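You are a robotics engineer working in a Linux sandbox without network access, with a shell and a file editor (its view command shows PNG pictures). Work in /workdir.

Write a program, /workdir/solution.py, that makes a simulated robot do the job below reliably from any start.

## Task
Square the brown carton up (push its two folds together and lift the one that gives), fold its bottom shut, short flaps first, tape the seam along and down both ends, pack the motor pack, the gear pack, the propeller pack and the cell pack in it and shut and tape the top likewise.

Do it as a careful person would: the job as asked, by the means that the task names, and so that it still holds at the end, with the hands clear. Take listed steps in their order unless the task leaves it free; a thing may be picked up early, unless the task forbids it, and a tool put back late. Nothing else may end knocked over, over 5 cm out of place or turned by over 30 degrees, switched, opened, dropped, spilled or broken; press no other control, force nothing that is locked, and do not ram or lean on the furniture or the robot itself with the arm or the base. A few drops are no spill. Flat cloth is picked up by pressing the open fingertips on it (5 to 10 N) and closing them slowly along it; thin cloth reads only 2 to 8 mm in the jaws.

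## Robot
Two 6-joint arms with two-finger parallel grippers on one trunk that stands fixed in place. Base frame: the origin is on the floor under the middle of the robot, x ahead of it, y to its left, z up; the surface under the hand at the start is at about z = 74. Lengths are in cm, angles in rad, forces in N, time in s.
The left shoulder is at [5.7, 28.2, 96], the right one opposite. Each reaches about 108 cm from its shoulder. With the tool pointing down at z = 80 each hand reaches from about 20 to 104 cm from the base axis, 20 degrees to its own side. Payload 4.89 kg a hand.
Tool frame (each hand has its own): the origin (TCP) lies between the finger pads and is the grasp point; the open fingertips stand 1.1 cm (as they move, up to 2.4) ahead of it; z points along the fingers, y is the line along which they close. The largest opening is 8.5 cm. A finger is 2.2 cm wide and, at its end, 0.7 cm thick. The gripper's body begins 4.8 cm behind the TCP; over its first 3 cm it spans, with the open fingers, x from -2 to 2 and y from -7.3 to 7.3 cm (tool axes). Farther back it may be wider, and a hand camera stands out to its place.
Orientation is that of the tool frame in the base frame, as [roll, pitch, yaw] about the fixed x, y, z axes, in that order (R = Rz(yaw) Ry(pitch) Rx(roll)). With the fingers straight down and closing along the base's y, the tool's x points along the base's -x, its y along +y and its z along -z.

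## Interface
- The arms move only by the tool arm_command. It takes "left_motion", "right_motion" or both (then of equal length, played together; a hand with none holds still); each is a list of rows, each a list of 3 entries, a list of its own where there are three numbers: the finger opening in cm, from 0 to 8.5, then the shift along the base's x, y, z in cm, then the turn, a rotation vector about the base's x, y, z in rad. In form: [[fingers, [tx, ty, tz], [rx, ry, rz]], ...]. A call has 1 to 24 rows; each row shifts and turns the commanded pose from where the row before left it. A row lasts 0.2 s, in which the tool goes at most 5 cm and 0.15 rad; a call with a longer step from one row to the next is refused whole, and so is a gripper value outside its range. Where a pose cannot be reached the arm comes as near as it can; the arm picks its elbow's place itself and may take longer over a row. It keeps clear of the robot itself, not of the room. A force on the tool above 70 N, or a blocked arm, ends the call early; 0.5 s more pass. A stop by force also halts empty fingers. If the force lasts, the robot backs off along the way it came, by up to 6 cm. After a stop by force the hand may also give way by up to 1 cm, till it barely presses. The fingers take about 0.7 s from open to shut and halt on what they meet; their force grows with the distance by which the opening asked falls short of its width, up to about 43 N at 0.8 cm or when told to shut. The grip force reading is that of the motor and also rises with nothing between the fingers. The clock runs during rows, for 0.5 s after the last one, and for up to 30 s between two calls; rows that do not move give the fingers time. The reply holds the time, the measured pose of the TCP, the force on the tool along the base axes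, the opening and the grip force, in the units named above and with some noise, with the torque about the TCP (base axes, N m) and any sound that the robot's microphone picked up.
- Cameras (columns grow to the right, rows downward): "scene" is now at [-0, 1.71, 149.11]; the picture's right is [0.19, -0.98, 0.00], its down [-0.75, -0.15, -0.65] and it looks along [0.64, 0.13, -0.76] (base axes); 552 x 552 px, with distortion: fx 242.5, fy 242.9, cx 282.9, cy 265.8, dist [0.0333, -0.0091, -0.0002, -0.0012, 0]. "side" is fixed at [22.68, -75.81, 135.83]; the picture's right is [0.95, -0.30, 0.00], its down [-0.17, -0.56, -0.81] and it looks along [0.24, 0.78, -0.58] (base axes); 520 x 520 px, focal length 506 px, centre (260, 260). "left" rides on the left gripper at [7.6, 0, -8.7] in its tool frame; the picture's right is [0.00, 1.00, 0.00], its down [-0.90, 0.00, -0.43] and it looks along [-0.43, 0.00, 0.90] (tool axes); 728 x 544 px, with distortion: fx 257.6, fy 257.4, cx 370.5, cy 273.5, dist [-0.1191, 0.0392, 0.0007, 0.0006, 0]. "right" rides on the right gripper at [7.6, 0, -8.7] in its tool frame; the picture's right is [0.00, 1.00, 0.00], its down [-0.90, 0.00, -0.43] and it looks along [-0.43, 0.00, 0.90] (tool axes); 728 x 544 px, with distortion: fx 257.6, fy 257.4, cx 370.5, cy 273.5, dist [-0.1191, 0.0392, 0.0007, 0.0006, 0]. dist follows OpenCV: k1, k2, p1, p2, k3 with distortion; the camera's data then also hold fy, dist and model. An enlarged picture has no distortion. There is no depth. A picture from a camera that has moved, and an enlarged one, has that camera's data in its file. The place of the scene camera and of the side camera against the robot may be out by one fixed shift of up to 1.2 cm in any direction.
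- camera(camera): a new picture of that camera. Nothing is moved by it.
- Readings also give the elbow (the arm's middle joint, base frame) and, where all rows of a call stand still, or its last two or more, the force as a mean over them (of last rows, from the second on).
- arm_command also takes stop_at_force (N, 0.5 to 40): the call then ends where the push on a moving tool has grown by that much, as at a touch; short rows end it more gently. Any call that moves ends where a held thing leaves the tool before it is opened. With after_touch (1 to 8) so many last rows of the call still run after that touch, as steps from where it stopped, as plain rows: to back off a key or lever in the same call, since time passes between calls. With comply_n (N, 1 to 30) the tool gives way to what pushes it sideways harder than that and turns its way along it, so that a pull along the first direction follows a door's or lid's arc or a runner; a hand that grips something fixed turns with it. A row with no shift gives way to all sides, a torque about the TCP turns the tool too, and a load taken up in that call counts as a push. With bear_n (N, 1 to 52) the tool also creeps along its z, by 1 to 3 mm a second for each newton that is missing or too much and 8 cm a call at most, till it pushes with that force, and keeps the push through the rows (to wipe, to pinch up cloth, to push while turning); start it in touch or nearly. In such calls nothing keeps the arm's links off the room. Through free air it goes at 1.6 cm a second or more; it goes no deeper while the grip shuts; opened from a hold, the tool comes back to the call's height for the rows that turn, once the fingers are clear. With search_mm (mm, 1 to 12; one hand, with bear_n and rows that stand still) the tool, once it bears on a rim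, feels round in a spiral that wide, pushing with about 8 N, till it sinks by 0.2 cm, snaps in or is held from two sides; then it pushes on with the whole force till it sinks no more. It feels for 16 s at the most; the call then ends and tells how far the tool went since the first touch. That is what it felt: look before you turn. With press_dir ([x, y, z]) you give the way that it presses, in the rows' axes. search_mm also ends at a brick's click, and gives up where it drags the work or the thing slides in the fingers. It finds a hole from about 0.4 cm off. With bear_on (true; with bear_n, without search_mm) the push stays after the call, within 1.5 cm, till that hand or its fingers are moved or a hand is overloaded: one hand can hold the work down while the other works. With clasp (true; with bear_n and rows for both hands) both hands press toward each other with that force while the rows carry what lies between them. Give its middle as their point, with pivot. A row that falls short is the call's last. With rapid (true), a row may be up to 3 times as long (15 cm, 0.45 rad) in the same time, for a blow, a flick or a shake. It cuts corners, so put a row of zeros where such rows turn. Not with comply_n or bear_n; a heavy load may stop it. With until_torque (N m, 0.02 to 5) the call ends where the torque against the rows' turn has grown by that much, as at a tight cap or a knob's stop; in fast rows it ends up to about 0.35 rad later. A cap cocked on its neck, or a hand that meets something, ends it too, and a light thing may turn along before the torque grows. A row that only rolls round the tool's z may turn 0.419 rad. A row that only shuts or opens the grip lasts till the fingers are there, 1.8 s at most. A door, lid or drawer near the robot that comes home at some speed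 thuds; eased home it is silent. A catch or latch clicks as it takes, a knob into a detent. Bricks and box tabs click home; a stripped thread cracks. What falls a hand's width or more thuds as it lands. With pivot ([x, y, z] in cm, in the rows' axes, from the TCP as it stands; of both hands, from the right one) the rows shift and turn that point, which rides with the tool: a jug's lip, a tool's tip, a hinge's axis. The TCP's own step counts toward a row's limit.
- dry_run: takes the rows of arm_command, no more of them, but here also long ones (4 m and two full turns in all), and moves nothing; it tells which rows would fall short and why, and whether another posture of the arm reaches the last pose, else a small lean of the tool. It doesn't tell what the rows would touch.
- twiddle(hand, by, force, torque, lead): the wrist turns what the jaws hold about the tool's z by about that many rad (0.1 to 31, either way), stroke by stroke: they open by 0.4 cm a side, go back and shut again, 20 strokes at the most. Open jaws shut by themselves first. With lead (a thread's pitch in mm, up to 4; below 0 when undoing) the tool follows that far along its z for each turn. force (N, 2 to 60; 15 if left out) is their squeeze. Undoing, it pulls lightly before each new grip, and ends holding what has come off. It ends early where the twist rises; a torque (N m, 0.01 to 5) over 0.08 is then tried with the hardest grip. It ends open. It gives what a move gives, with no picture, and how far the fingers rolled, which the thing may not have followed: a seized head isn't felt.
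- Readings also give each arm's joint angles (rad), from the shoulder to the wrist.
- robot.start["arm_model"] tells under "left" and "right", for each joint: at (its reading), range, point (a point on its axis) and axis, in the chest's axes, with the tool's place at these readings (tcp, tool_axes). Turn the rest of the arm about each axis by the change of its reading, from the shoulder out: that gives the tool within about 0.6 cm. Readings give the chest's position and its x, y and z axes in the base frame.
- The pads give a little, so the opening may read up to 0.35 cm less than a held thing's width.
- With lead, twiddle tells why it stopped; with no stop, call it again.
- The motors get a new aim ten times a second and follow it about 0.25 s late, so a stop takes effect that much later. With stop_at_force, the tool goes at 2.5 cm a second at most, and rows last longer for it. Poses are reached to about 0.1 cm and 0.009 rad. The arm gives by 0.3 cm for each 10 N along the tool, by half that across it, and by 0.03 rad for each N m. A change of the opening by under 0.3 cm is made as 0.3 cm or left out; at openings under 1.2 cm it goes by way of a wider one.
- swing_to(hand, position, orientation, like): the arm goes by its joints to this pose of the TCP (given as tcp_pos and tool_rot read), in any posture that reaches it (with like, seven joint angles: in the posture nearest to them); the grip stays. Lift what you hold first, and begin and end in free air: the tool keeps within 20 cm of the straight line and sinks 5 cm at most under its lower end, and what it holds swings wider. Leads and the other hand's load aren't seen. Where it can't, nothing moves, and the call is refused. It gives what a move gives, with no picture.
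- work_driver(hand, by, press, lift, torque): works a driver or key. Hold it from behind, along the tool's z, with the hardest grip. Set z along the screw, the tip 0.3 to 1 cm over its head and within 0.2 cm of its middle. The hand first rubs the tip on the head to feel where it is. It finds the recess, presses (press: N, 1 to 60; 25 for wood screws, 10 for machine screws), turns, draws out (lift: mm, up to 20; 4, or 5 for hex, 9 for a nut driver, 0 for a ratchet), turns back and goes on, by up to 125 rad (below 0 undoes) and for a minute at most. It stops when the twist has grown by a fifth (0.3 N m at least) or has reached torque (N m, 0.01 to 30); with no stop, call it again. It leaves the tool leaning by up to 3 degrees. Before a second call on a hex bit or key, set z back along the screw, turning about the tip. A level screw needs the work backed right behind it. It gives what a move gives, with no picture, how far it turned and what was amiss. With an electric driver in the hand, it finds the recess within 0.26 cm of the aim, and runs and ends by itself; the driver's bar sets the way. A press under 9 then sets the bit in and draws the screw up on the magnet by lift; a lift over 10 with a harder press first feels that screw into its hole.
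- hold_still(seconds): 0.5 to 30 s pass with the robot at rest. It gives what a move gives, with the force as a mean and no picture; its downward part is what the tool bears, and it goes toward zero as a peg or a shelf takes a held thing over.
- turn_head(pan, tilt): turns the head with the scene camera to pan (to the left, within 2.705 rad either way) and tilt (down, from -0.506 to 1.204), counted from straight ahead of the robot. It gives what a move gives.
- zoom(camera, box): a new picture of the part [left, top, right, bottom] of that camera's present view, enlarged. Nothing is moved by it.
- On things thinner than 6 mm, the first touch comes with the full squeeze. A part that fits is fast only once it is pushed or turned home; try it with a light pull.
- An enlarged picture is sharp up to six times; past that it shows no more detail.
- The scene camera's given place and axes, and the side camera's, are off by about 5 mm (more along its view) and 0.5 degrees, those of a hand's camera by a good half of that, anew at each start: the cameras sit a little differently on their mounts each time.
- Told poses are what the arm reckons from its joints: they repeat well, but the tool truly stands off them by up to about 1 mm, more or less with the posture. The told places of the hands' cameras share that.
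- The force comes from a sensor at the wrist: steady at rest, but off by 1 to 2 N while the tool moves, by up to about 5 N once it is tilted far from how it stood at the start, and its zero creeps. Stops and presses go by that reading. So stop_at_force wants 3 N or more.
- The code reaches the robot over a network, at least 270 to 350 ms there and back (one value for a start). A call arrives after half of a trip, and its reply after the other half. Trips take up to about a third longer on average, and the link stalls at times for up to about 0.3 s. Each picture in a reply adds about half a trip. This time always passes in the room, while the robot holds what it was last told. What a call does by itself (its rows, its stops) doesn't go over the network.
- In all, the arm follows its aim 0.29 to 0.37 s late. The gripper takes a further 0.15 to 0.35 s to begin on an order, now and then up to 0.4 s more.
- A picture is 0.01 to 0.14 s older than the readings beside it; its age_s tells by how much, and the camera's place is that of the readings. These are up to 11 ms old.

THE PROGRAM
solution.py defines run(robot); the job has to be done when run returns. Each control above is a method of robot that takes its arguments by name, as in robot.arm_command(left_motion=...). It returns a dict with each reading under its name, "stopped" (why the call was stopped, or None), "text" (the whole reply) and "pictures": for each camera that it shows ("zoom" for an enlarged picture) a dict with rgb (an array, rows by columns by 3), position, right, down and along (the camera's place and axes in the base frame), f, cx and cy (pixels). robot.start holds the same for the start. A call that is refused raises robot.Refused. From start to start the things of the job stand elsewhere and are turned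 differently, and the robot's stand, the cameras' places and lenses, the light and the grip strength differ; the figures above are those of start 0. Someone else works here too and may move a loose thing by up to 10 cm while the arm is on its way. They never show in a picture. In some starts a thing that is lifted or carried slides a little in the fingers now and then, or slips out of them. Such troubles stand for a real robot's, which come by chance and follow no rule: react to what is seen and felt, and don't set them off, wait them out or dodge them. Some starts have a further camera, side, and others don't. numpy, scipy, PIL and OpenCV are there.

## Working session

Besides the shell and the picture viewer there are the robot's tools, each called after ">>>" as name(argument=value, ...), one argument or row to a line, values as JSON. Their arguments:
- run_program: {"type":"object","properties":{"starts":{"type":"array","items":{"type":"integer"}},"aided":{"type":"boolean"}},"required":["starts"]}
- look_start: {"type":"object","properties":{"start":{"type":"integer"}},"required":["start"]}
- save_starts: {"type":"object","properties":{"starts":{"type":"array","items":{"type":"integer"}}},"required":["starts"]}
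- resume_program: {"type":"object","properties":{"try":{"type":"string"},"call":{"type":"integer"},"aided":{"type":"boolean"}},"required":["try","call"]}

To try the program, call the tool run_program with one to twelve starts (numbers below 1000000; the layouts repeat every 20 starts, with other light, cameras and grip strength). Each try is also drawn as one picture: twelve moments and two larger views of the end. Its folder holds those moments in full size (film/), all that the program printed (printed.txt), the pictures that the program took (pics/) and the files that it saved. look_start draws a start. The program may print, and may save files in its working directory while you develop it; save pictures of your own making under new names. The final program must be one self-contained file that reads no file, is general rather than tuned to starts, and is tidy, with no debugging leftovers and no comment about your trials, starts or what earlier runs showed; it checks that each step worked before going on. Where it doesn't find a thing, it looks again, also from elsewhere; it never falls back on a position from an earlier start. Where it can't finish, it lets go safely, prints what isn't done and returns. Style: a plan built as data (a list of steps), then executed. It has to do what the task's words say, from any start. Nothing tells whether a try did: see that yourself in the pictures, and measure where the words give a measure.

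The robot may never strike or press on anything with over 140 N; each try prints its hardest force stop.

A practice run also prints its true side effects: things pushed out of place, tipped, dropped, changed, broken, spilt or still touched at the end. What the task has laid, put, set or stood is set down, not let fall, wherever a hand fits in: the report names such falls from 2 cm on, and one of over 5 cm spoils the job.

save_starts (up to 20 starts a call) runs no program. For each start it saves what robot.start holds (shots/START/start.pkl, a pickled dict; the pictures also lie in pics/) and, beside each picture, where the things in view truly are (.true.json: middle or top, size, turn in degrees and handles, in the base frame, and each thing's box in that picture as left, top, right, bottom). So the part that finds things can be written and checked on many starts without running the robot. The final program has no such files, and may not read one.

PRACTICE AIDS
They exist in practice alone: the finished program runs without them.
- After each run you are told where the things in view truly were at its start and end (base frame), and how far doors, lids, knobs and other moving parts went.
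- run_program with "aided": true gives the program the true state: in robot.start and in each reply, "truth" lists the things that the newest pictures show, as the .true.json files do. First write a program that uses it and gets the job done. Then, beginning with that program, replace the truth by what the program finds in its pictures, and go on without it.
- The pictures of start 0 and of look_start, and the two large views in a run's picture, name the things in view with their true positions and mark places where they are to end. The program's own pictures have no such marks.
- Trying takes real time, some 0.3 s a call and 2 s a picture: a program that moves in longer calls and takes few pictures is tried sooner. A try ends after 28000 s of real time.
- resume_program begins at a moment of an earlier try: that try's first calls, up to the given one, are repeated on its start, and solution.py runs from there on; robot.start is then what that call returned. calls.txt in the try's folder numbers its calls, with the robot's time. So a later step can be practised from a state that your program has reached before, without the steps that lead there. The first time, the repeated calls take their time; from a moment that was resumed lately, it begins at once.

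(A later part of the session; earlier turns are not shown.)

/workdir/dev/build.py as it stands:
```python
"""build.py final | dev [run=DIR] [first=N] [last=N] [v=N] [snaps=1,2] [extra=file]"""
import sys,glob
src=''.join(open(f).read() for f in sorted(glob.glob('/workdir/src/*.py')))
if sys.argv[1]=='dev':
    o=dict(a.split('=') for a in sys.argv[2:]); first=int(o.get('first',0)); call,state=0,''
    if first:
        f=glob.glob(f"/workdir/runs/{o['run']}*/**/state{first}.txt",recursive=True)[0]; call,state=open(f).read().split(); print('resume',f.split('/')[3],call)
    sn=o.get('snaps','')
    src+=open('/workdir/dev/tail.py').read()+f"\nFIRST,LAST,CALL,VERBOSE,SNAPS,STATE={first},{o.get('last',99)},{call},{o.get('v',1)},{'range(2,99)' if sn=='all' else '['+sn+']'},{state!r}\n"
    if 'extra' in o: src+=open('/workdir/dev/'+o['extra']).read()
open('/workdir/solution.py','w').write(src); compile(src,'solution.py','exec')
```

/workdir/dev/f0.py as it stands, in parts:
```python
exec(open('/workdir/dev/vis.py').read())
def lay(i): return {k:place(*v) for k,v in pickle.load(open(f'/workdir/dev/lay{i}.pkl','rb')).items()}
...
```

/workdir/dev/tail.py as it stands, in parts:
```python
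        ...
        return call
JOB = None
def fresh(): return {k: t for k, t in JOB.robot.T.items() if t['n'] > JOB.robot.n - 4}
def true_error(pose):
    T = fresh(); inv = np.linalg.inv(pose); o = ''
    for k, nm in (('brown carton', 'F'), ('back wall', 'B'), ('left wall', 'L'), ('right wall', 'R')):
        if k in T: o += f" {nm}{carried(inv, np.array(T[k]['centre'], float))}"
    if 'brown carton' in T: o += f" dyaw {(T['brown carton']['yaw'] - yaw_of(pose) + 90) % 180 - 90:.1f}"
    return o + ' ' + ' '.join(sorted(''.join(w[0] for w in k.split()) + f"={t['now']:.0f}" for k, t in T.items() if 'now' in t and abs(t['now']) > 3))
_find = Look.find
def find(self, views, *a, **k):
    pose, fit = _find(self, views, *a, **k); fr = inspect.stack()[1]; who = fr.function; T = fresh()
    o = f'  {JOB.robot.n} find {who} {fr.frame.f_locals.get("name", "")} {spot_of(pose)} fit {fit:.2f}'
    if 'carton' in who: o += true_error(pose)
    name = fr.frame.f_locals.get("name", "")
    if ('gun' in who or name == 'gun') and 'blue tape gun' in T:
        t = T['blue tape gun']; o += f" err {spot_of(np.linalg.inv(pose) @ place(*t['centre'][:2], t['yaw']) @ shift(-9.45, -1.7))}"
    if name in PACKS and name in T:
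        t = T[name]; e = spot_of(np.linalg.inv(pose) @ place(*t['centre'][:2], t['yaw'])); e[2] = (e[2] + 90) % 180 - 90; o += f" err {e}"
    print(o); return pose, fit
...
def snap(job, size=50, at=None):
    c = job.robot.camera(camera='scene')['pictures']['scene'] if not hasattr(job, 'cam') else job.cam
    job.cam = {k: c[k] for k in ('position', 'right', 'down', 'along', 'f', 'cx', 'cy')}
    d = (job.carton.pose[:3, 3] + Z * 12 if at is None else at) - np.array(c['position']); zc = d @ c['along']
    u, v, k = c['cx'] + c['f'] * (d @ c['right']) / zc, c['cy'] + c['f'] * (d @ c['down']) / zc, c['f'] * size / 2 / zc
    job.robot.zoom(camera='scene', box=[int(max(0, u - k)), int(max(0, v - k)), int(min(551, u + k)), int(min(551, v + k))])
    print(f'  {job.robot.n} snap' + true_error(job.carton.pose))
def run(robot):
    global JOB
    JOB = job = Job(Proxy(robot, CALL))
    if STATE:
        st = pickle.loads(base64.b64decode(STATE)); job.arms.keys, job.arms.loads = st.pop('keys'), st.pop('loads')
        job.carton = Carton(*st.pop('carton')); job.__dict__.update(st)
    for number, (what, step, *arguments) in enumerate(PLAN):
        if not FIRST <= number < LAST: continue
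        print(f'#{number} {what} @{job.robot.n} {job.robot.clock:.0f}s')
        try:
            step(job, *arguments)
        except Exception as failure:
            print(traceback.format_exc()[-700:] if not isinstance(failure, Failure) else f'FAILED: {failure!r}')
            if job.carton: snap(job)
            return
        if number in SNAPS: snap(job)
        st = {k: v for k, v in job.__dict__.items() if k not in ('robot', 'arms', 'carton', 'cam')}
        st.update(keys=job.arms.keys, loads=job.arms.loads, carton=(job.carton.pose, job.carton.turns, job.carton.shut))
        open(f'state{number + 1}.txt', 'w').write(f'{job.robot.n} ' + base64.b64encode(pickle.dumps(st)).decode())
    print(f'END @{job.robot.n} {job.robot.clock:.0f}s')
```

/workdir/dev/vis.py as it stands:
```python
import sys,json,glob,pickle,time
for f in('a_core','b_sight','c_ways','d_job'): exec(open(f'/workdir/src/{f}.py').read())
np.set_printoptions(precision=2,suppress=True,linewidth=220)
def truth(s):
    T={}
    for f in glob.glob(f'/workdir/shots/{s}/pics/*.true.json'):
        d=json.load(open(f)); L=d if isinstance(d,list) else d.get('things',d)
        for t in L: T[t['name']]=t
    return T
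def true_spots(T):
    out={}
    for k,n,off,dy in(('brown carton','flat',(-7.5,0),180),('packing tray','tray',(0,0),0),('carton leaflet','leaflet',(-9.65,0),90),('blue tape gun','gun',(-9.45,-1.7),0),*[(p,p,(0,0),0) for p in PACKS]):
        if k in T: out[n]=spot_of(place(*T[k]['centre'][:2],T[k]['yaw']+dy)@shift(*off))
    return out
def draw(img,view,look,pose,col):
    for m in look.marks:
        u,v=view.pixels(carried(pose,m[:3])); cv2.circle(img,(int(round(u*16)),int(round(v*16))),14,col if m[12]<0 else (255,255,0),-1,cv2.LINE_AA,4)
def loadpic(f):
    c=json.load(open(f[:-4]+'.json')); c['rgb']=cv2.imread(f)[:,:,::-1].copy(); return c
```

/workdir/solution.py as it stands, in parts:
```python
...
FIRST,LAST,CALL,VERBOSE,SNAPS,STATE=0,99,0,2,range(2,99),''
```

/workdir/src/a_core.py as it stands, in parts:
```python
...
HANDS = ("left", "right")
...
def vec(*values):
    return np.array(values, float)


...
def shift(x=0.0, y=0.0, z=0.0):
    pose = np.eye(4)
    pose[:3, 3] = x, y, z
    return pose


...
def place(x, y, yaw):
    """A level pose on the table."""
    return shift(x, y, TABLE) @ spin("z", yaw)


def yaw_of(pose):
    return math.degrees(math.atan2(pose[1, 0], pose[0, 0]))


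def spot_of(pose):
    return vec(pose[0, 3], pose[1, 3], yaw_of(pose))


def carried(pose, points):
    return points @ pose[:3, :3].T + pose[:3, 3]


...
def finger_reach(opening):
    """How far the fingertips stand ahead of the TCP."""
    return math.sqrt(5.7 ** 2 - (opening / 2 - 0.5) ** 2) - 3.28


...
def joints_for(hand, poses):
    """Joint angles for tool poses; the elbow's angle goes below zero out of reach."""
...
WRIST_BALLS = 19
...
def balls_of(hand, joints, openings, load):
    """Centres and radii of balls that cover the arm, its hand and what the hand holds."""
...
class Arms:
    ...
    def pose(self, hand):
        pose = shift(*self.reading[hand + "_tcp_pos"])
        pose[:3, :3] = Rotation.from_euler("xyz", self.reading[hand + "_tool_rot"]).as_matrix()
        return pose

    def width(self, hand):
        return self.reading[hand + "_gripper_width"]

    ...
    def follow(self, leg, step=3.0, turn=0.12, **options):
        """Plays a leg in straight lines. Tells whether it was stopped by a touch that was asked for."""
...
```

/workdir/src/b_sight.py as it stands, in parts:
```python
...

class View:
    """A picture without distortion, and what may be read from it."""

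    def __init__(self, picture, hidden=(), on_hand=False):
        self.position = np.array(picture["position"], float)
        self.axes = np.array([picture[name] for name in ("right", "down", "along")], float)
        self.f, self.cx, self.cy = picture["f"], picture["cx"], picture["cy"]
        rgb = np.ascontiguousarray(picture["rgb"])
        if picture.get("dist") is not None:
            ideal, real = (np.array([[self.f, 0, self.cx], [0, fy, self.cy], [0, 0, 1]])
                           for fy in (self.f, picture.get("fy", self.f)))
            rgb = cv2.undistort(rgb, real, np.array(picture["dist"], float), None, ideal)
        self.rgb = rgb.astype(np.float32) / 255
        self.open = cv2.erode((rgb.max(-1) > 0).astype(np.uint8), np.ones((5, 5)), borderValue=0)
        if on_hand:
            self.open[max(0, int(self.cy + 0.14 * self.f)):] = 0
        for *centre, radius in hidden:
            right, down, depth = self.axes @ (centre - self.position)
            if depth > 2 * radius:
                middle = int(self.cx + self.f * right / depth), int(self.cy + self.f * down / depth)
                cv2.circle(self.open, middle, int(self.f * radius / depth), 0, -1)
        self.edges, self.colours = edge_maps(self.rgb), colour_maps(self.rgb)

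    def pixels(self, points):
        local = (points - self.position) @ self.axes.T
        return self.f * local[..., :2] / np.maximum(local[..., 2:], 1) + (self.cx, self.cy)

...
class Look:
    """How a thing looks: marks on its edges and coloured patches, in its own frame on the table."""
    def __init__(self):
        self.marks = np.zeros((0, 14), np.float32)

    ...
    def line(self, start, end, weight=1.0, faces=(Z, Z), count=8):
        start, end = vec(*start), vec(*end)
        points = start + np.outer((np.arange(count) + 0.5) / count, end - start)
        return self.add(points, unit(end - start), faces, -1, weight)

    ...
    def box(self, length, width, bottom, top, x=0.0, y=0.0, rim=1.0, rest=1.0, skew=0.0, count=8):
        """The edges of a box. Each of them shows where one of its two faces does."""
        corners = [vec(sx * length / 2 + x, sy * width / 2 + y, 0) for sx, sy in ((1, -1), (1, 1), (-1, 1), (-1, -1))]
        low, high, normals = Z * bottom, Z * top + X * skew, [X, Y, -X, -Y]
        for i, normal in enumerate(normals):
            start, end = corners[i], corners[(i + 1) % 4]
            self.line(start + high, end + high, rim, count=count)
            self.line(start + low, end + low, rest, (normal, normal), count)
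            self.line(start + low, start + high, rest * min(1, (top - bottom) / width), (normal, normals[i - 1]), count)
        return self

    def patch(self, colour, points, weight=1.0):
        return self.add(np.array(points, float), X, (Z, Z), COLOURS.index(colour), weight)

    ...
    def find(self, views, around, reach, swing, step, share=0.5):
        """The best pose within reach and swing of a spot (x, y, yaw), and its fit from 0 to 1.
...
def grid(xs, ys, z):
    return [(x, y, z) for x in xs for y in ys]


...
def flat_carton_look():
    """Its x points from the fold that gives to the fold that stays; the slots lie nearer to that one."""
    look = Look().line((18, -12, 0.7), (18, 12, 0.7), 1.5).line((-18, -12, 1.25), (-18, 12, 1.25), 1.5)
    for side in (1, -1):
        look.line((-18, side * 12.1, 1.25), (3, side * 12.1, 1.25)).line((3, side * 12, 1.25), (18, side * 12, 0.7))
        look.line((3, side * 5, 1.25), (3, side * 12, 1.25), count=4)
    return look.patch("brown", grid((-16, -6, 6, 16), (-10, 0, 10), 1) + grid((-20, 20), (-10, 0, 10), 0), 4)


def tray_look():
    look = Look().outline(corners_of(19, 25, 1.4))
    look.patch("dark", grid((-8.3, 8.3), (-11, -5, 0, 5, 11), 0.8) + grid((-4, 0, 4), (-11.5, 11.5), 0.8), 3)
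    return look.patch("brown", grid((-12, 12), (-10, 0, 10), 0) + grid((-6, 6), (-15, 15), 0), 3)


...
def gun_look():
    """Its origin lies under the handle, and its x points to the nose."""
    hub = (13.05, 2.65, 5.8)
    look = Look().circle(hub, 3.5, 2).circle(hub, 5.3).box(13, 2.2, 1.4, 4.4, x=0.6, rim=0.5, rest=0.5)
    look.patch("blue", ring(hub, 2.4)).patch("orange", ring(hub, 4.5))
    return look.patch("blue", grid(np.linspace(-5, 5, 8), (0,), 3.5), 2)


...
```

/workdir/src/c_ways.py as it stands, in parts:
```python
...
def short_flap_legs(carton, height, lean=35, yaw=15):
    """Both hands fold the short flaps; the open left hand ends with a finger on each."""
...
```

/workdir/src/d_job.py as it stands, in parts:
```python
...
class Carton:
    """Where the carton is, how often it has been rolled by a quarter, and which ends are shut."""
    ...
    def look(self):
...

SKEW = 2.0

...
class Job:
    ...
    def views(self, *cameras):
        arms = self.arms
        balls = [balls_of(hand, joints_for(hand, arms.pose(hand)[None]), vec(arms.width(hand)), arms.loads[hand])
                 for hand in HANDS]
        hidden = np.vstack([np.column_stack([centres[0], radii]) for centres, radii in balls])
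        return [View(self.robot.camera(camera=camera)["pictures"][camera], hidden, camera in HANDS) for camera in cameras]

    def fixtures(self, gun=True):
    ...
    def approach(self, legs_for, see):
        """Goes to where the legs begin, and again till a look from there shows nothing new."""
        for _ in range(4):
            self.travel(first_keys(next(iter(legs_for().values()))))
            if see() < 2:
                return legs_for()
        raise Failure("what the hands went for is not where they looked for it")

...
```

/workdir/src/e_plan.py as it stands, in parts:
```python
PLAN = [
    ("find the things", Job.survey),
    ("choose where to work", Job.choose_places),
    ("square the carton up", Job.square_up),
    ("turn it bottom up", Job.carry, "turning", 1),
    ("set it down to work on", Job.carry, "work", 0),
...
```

View /workdir/pics/m.png

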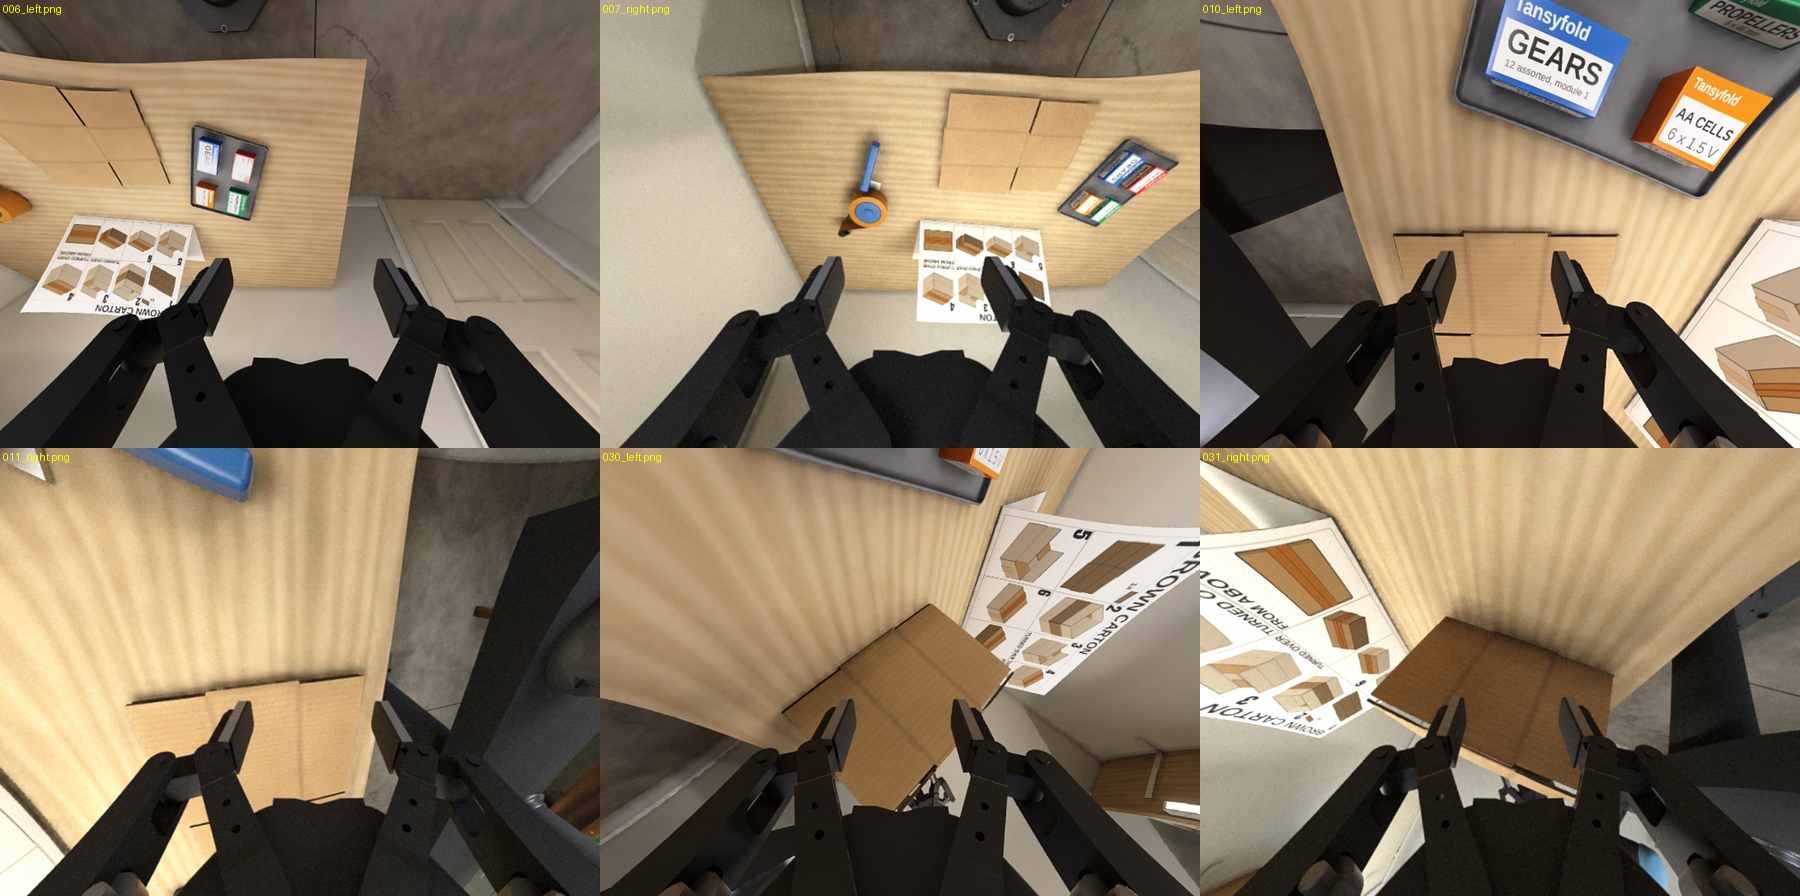

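```bash
cd /workdir; cat > dev/o1.py <<'E'
exec(open('/workdir/dev/vis.py').read())
d='/workdir/runs/037_start8/pics/'
TS=true_spots(truth(8)); out=[]
for f in('006_left','007_right'):
    v=View(loadpic(d+f+'.png'),on_hand=True); img=(v.rgb*255).astype(np.uint8)
    for n,look in(('flat',flat_carton_look()),('gun',gun_look()),('tray',tray_look())):
        draw(img,v,look,place(*TS[n]),(0,255,0)); P,fit=look.find([v],TS[n],3,5,0.6); print(f,n,spot_of(P)-TS[n],round(fit,2))
    out.append(img[60:330])
SKEW=-2.6
for f in('036_left','037_right'):
    v=View(loadpic(d+f+'.png'),on_hand=True); img=(v.rgb*255).astype(np.uint8)
    draw(img,v,Carton(np.eye(4),0).look(),place(48.7,-20.6,88),(0,255,0)); out.append(img[60:400])
cv2.imwrite('/workdir/pics/m.png',cv2.resize(np.vstack([np.hstack(out[:2]),np.hstack(out[2:])]),None,fx=1.3,fy=1.3)[:,:,::-1])
print(open(d+'007_right.json').read())
E
python3 dev/o1.py
```

```text
006_left flat [-0.11  0.75  0.67] 0.72Traceback (most recent call last):
  File "/workdir/dev/o1.py", line 7, in <module>
    draw(img,v,look,place(*TS[n]),(0,255,0)); P,fit=look.find([v],TS[n],3,5,0.6); print(f,n,spot_of(P)-TS[n],round(fit,2))
                           ~~^^^
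KeyError: 'gun'
```

View /workdir/pics/m.png

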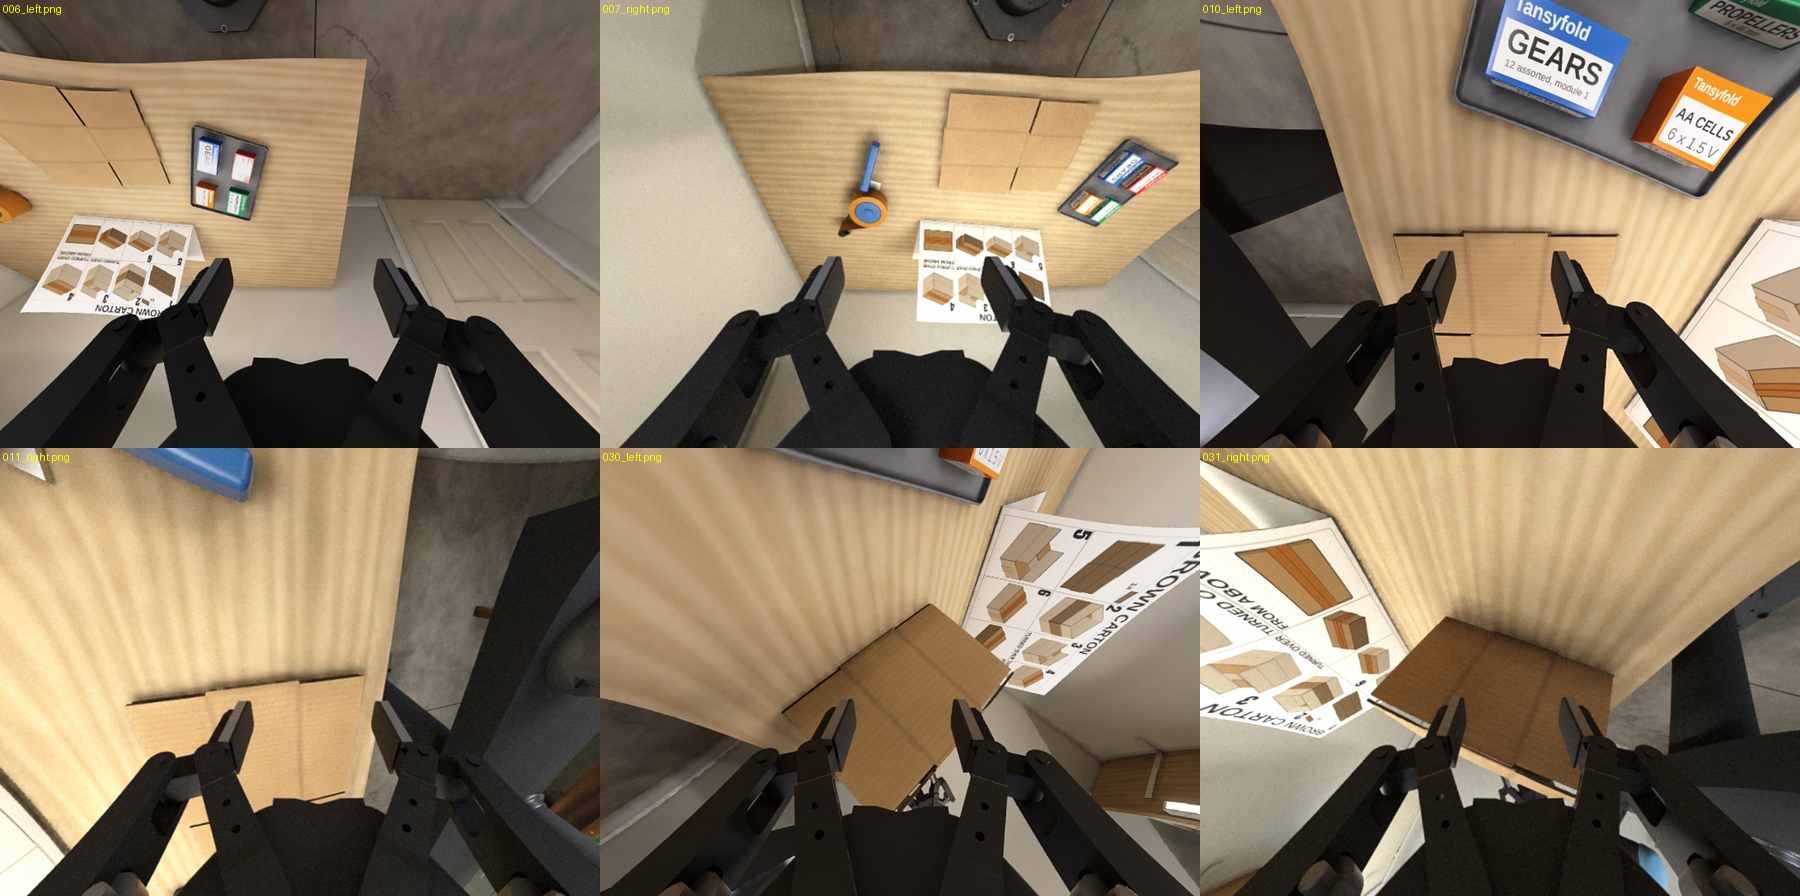

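```bash
cd /workdir; sed -i "s/,('gun',gun_look())//" dev/o1.py; python3 dev/o1.py
```

```text
006_left flat [-0.11  0.75  0.67] 0.72
006_left tray [-0.15  0.08 -0.84] 0.85
007_right flat [-0.26 -0.15  0.27] 0.63
007_right tray [-0.04 -0.11  0.51] 0.81
{"position": [30.41, -48.09, 126.4], "right": [-0.005, 1.0, 0.0041], "down": [0.7618, 0.0012, 0.6477], "along": [0.6477, 0.0063, -0.7618], "f": 257.6, "cx": 370.5, "cy": 273.5, "fy": 257.4, "dist": [-0.1191, 0.0392, 0.0007, 0.0006, 0], "model": "radial", "age_s": 0.075}
```

View /workdir/pics/m.png

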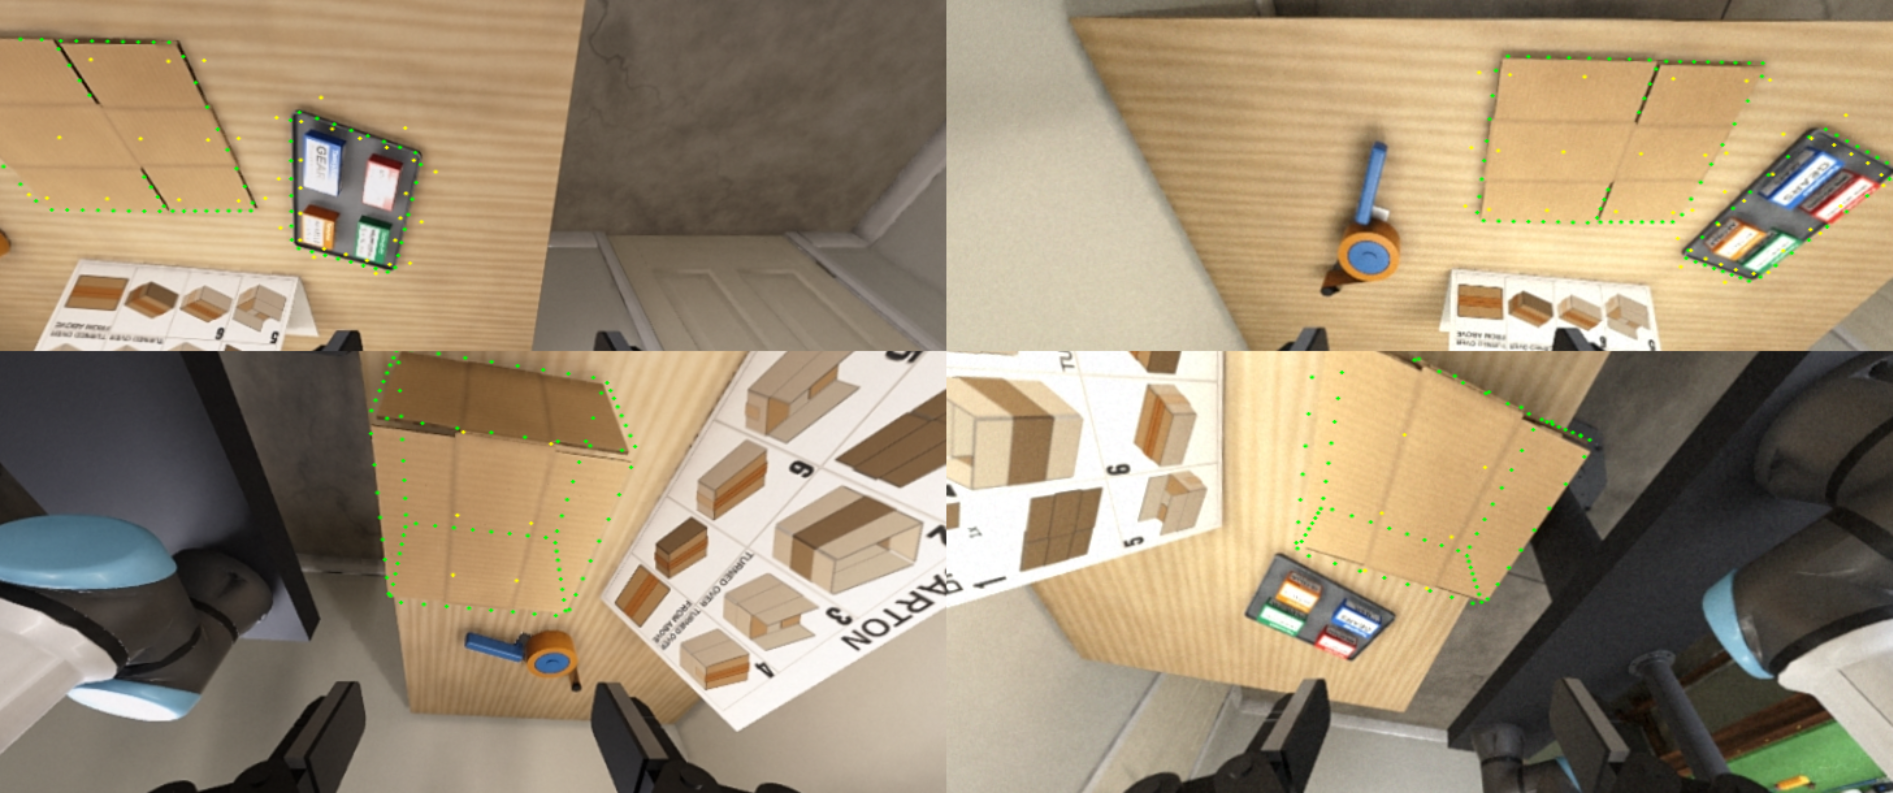

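```bash
cd /workdir; python3 - <<'E'
p='src/b_sight.py'; s=open(p).read()
s=s.replace('def __init__(self, picture, hidden=(), on_hand=False):','def __init__(self, picture, balls=(), hulls=()):')
s=s.replace('''    """A picture without distortion, and what may be read from it."""
''','''    """A picture without distortion, and what may be read from it beside the robot's balls and hulls."""
''')
s=s.replace('''        if on_hand:
            self.open[max(0, int(self.cy + 0.14 * self.f)):] = 0
        for *centre, radius in hidden:
''','''        for points in hulls:
            cv2.fillConvexPoly(self.open, cv2.convexHull(self.pixels(points).astype(np.int32)), 0)
        for *centre, radius in balls:
''')
s=s.replace('''class View:''','''def gripper_hulls(pose, opening):
    """Corners of the parts of a gripper that stand in its own camera's view."""
    inner, tip = opening / 2 - 0.25, finger_reach(opening) + 0.3
    finger = [(x, inner + y, tip - z) for x in (-1.4, 1.4) for y, z in ((0, 0), (1.2, 0), (0, 4.6), (2.6, 4.6))]
    links = [(x, y, z) for x in (-2.2, 2.2)
             for y, z in ((inner, tip - 4), (inner + 3, tip - 4.2), (7.6, -6.5), (7.6, -9), (0.3, -8))]
    body = [(x, y, z) for x in (-3.9, 3.9) for y in (-3.9, 3.9) for z in (-6.8, -10)]
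    return [carried(pose, np.array(part) * (1, side, 1)) for part in (finger, links, body) for side in (1, -1)]


class View:''')
s=s.replace('''        low, high, normals = Z * bottom, Z * top + X * skew, [X, Y, -X, -Y]
''','''        low, high, normals = Z * bottom - X * skew / 2, Z * top + X * skew / 2, [X, Y, -X, -Y]
''')
s=s.replace('''    return look.patch("brown", grid((-16, -6, 6, 16)''','''        look.line((-18, side * 4.4, 1.25), (3, side * 4.4, 1.25), 0.7).line((3, side * 4.1, 1.25), (18, side * 4.1, 0.7), 0.7)
    return look.patch("brown", grid((-16, -6, 6, 16)''')
open(p,'w').write(s)
p='src/d_job.py'; s=open(p).read()
s=s.replace('SKEW = 2.0','SKEW = -2.6')
s=s.replace('''        balls = [balls_of(hand, joints_for(hand, arms.pose(hand)[None]), vec(arms.width(hand)), arms.loads[hand])
                 for hand in HANDS]
        hidden = np.vstack([np.column_stack([centres[0], radii]) for centres, radii in balls])
        return [View(self.robot.camera(camera=camera)["pictures"][camera], hidden, camera in HANDS) for camera in cameras]
''','''        balls, views = {}, []
        for hand in HANDS:
            centres, radii = balls_of(hand, joints_for(hand, arms.pose(hand)[None]), vec(arms.width(hand)), arms.loads[hand])
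            balls[hand] = np.column_stack([centres[0], radii])
        for camera in cameras:
            in_the_way = np.vstack([balls[hand][:WRIST_BALLS if hand == camera else None] for hand in HANDS])
            hulls = gripper_hulls(arms.pose(camera), arms.width(camera)) if camera in HANDS else ()
            views.append(View(self.robot.camera(camera=camera)["pictures"][camera], in_the_way, hulls))
        return views
''')
open(p,'w').write(s)

p='dev/tail.py'; s=open(p).read()
s=s.replace('''_find = Look.find
''','''def true_pose(c):
    T = fresh(); f = T.get('brown carton')
    if not f: return None
    y0 = yaw_of(c.pose); yaw = y0 + (f['yaw'] - y0 + 90) % 180 - 90
    if c.turns is None: return place(*f['centre'][:2], yaw) @ shift(-7.5)
    for a, b in (('left wall', 'right wall'), ('brown carton', 'back wall')):
        if a in T and b in T: return place(*(np.array(T[a]['centre'][:2]) + T[b]['centre'][:2]) / 2, yaw)
    return place(*f['centre'][:2], yaw) @ shift(-1.3 * (c.turns == 0), {1: -7.5, 3: 7.5}.get(c.turns, 0))
_init = View.__init__
def init(self, picture, balls=(), hulls=()):
    _init(self, picture, balls, hulls); self.raw = (dict(picture, rgb=cv2.imencode('.png', np.ascontiguousarray(picture['rgb']))[1]), balls, hulls)
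View.__init__ = init
_find = Look.find
''')
s=s.replace('''    if 'carton' in who: o += true_error(pose)
''','''    tp = None
    if 'carton' in who:
        c = JOB.carton; tp = true_pose(c)
        if tp is not None: o += f' err {spot_of(np.linalg.inv(tp) @ pose)}' + true_error(pose).split('dyaw')[-1][4:]
    if who != 'survey':
        pickle.dump(dict(views=[v.raw for v in views], who=who, true=tp, T=T, carton=(JOB.carton.pose, JOB.carton.turns, JOB.carton.shut), args=a, kw=k, step=STEP[0]), open(f'see{JOB.robot.n:03d}.pkl', 'wb'))
    if CHEAT and tp is not None: print(o); return tp, 1.0
''')
s=s.replace("JOB = None\n","JOB = None; STEP = [0]\n")
s=s.replace("        print(f'#{number} {what}","        STEP[0] = number; print(f'#{number} {what}")
open(p,'w').write(s)
p='dev/build.py'; s=open(p).read()
s=s.replace('''f"\\nFIRST,LAST''','''f"\\nCHEAT={o.get('cheat',0)}\\nFIRST,LAST''')
open(p,'w').write(s)
E
cat > dev/o2.py <<'E'
exec(open('/workdir/dev/vis.py').read())
d='/workdir/runs/037_start8/pics/'; out=[]
for f,w in(('006_left',8.5),('010_left',6),('011_right',7.5)):
    c=loadpic(d+f+'.png'); M=np.column_stack([c['right'],c['down'],c['along']]); Mt=np.column_stack([vec(0,1,0),vec(-.903,0,-.43),vec(-.43,0,.903)])
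    P=np.eye(4); P[:3,:3]=M@Mt.T; P[:3,3]=c['position']-P[:3,:3]@vec(7.6,0,-8.7)
    v=View(c,(),gripper_hulls(P,w)); img=v.rgb**0.5*255; img[v.open==0]+=(70,0,0); out.append(img.clip(0,255).astype(np.uint8)[270:])
cv2.imwrite('/workdir/pics/m.png',np.vstack(out)[:,:,::-1])
E
python3 dev/o2.py; python3 dev/build.py dev v=2 snaps=all cheat=1 run=037 first=3
```

```text
resume 037_start8 20
```

View /workdir/pics/m.png

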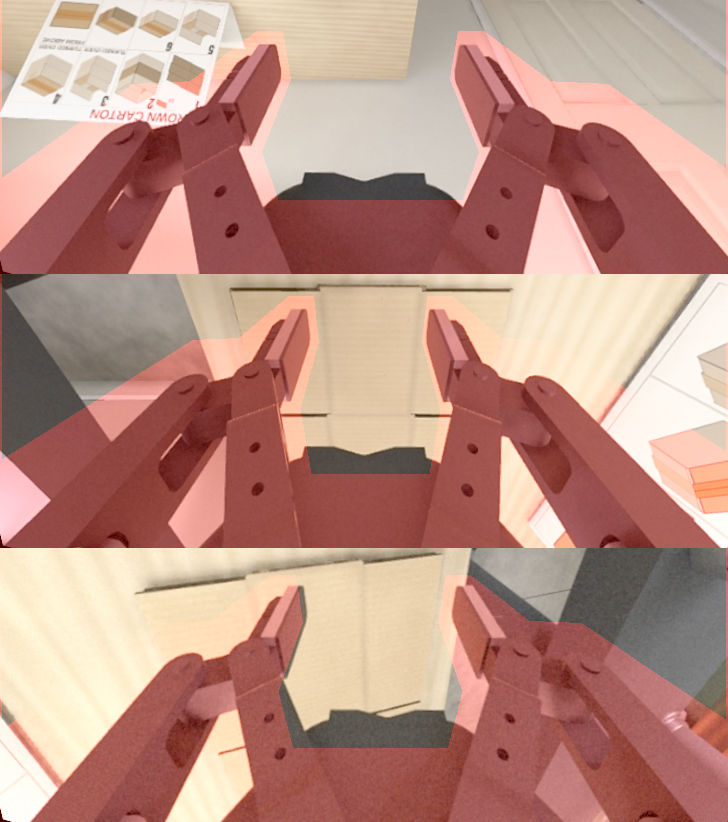

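```bash
cd /workdir; sed -i 's/for z in (-6.8, -10)\]/for z in (-5.3, -10)]/; s/(inner + 3, tip - 4.2), (7.6, -6.5), (7.6, -9)/(inner + 2.6, tip - 4.6), (7.2, -7), (7.2, -9)/' src/b_sight.py; python3 dev/build.py dev v=2 snaps=all cheat=1 run=037 first=3
```

```text
resume 037_start8 20
```

>>> resume_program(
  try="runs/037_start8",
  call=20,
  aided=true,
)

```text
start 8: the program ran to its end; ended at 155 s after 41 calls; force stops 0; side effects: kit carton back bottom is still touched; kit carton front bottom is still touched; picture: runs/038_start8/film.png
truly, at the start (base frame, cm): brown carton middle [49.0, -13.7, 74.2], turned -91.0 degrees; motor pack middle [55.6, 19.9, 75.9], turned -20.0 degrees; brown carton inside top [45.0, -13.6, 81.8], turned -91.0 degrees; gear pack middle [52.6, 11.4, 75.7], turned -20.0 degrees; propeller pack middle [67.0, 15.8, 75.6], turned -20.0 degrees; cell pack middle [63.9, 7.4, 76.0], turned -20.0 degrees; brown carton back top flap middle [57.2, -28.8, 75.1], turned to 0.0 degrees (shut 90.0, open 0.0); brown carton right top flap middle [56.7, -31.8, 74.4], turned to -0.0 degrees (shut 90.0, open 0.0); packing tray middle [59.8, 13.6, 74.7], turned -110.0 degrees; brown carton back wall middle [48.8, -28.7, 75.1], turned to 178.0 degrees (shut 90.0, open 0.0); brown carton front top flap middle [57.4, -13.8, 74.2], turned to 0.0 degrees (shut 90.0, open 0.0); carton leaflet middle [84.1, -23.7, 87.3], turned -96.0 degrees; brown carton left top flap middle [57.0, -10.8, 74.8], turned to 0.0 degrees (shut 90.0, open 0.0); brown carton right wall middle [48.7, -31.7, 74.4], turned to 2.0 degrees (shut 90.0, open 0.0); brown carton left wall middle [49.0, -10.7, 74.8], turned to 2.0 degrees (shut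 90.0, open 0.0); brown carton back bottom flap middle [40.4, -28.6, 75.1], turned to 0.0 degrees (shut 90.0, open 0.0)
truly, at the end (base frame, cm): brown carton middle [44.0, -18.7, 86.1], turned -114.0 degrees; motor pack middle [55.6, 19.9, 75.9], turned -20.0 degrees; brown carton inside top [51.0, -21.8, 90.1], turned -114.0 degrees; gear pack middle [52.6, 11.4, 75.7], turned -20.0 degrees; propeller pack middle [67.0, 15.8, 75.6], turned -20.0 degrees; cell pack middle [63.9, 7.4, 76.0], turned -20.0 degrees; brown carton right bottom flap middle [48.2, -27.7, 90.3], turned to 89.7 degrees (shut 90.0, open 0.0); brown carton front bottom flap middle [47.5, -20.2, 91.3], turned to 81.7 degrees (shut 90.0, open 0.0); brown carton right wall middle [46.9, -31.2, 86.1], turned to 92.4 degrees (shut 90.0, open 0.0); brown carton back bottom flap middle [54.8, -22.7, 90.7], turned to 89.7 degrees (shut 90.0, open 0.0); brown carton back wall middle [58.3, -24.3, 86.1], turned to 87.6 degrees (shut 90.0, open 0.0); brown carton left bottom flap middle [54.1, -15.3, 90.3], turned to 89.7 degrees (shut 90.0, open 0.0); brown carton right top flap middle [46.8, -31.2, 78.1], turned to -0.0 degrees (shut 90.0, open 0.0); brown carton front top flap middle [44.1, -18.7, 77.8], turned to 1.0 degrees (shut 90.0, open 0.0); brown carton left wall middle [55.5, -11.7, 86.1], turned to 92.4 degrees (shut 90.0, open 0.0); brown carton back top flap middle [57.9, -24.1, 77.8], turned to 6.7 degrees (shut 90.0, open 0.0)
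truly, parts that move: brown carton back top flap turns from 90 (shut) to 0 (open) degrees: 0 at the start, 0 to 7.4 on the way, 6.7 at the end; brown carton right top flap turns from 90 (shut) to 0 (open) degrees: -0 at the start, -0 to -0 on the way, -0 at the end; brown carton back wall turns from 90 (shut) to 0 (open) degrees: 178 at the start, 45 to 178 on the way, 87.6 at the end; brown carton front top flap turns from 90 (shut) to 0 (open) degrees: 0 at the start, -0.2 to 2.3 on the way, 1 at the end; brown carton left top flap turns from 90 (shut) to 0 (open) degrees: 0 at the start, 0 to 0 on the way, 0 at the end; brown carton right wall turns from 90 (shut) to 0 (open) degrees: 2 at the start, 2 to 135 on the way, 92.4 at the end; brown carton left wall turns from 90 (shut) to 0 (open) degrees: 2 at the start, 2 to 135 on the way, 92.4 at the end; brown carton back bottom flap turns from 90 (shut) to 0 (open) degrees: 0 at the start, -2 to 90 on the way, 89.7 at the end
y:1053 r3 lF[ 1.9 -2.8 -0.4] w6.05 rF[ 1.1 -3.4  0.3] w6.05
  30 84s carry:1054 r3 lF[ 2.1 -2.6 -0.7] w6.05 rF[ 0.7 -3.9  0.3] w6.05
  32 snap F[-0.05  7.69 12.1 ] B[-0.   -7.63 12.1 ] L[10.64  0.02 12.1 ] R[-10.68   0.04  12.1 ] dyaw -0.5 bw=90 lw=90 rw=90
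#4 set it down to work on @32 84s
  33 92s travel:394 r24 lF[ 0.9  0.1 -1.2] w6.05 rF[ 0.8 -3.3 -0.3] w6.05
  35 find see_carton  [ 53.59 -22.55  94.53] fit 0.44 err [-0.51 -0.12  2.53]5 bw=90 lw=90 rw=90
  36 96s carry:1043 r3 lF[ 0.5  0.4 -0.8] w6.05 rF[ 1.2 -3.6  0.2] w6.05
  37 98s carry:1045 r4 lF[ 0.6  0.  -1.6] w6.05 rF[ 0.9 -3.7  0.2] w6.05
  38 100s carry:1046 r4 lF[ 0.  12.8 -0.6] w6.08 rF[  1.6 -15.5  -0.3] w6.08
  39 103s carry:1051 r13 lF[ 6.2  7.6 -0.7] w6.05 rF[ -5.5 -10.3  -1.3] w6.08
  40 105s carry:1053 r3 lF[ 0.5 -1.3 -0.8] w6.05 rF[ 0.3 -1.7 -0.6] w6.05
  41 106s carry:1054 r3 lF[ 0.6 -1.  -1.2] w6.05 rF[ 0.1 -1.3 -0.4] w6.05
  42 snap F[ 0.06  7.68 12.1 ] B[-0.03 -7.69 12.1 ] L[10.61  0.13 12.1 ] R[-10.72  -0.12  12.1 ] dyaw 0.6 bw=91 lw=89 rw=89
#5 fold the bottom's short flaps @42 106s
  44 find see_carton  [ 49.93 -22.21  54.1 ] fit 0.43 err [-0.61  0.45 -1.9 ] bw=91 lw=89 rw=89
  45 115s travel:394 r24 lF[ 0.5  0.4 -1.4] w8.53 rF[-0.2 -0.8 -0.9] w0.00
  46 118s travel:394 r10 lF[0.7 0.8 0.2] w8.53 rF[-0.6 -0.3 -1.2] w0.00
  48 find see_carton  [ 50.73 -22.32  55.81] fit 0.30 err [-0.27 -0.27 -0.19] bw=91 lw=89 rw=89
  49 121s fold_short_flaps:above r1 lF[ 0.3  0.6 -0.1] w8.53 rF[-0.7 -0.5 -1.2] w0.00
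  50 122s fold_short_flaps:down r3 lF[0.4 1.  0.1] w8.53 rF[ 0.  -0.3 -0.8] w0.00
  51 127s fold_short_flaps:fold r20 lF[0.4 1.5 5.8] w8.57 rF[0.2 0.2 5.4] w0.00
  52 130s fold_short_flaps:leave r7 rF[-0.3  0.1 -1.7] w0.00
  53 snap F[-0.97  7.97 12.1 ] B[ 2.16 -7.05 12.1 ] L[11.15  2.15 12.1 ] R[-9.96 -1.23 12.1 ] dyaw 9.0 btf=3 bw=88 lbf=90 lw=92 rbf=90 rw=92
#6 fold the bottom's long flaps @53 130s
  54 134s travel:394 r14 rF[ 0.7 -2.1  0.7] w4.00
  55 140s fold_long_flaps:first r21 rF[ 2.  -6.5  4.1] w4.03
  56 142s fold_long_flaps:make room r9 lF[ 0.7  0.3 -0.3] w7.06
  57 145s fold_long_flaps:first down r8 rF[-0.6 -2.6 10.6] w4.00
  58 151s fold_long_flaps:second r24 lF[ 0.5 -1.5  6.3] w7.24
  59 153s fold_long_flaps:second r3 lF[ 1.9 -2.2  6. ] w7.24
  60 155s fold_long_flaps:leave r5 rF[ 0.7 -2.9  0.4] w4.00
  61 snap F[-1.02  7.33 12.1 ] B[ 2.33 -7.66 12.1 ] L[11.21  1.71 12.1 ] R[-9.77 -2.06 12.1 ] dyaw 10.0 bbf=90 btf=7 bw=88 fbf=82 lbf=90 lw=92 rbf=90 rw=92
END @61 155s
```

```bash
cd /workdir; cat > dev/x1.py <<'E'
def fold_short(self):
    legs = self.approach(lambda: short_flap_legs(self.carton.pose, self.carton.height), self.see_carton)
    for name, step in (("above", 3), ("down", 2.5)): self.arms.follow(legs[name], step)
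    for i in range(8):
        self.arms.follow({h: [legs['fold'][h][i]] for h in HANDS}, 0.9); snap(self, 36)
PLAN[5] = ('short', fold_short)
E
python3 dev/build.py dev v=2 cheat=1 run=038 first=5 last=6 extra=x1.py
```

```text
resume 038_start8 42
```

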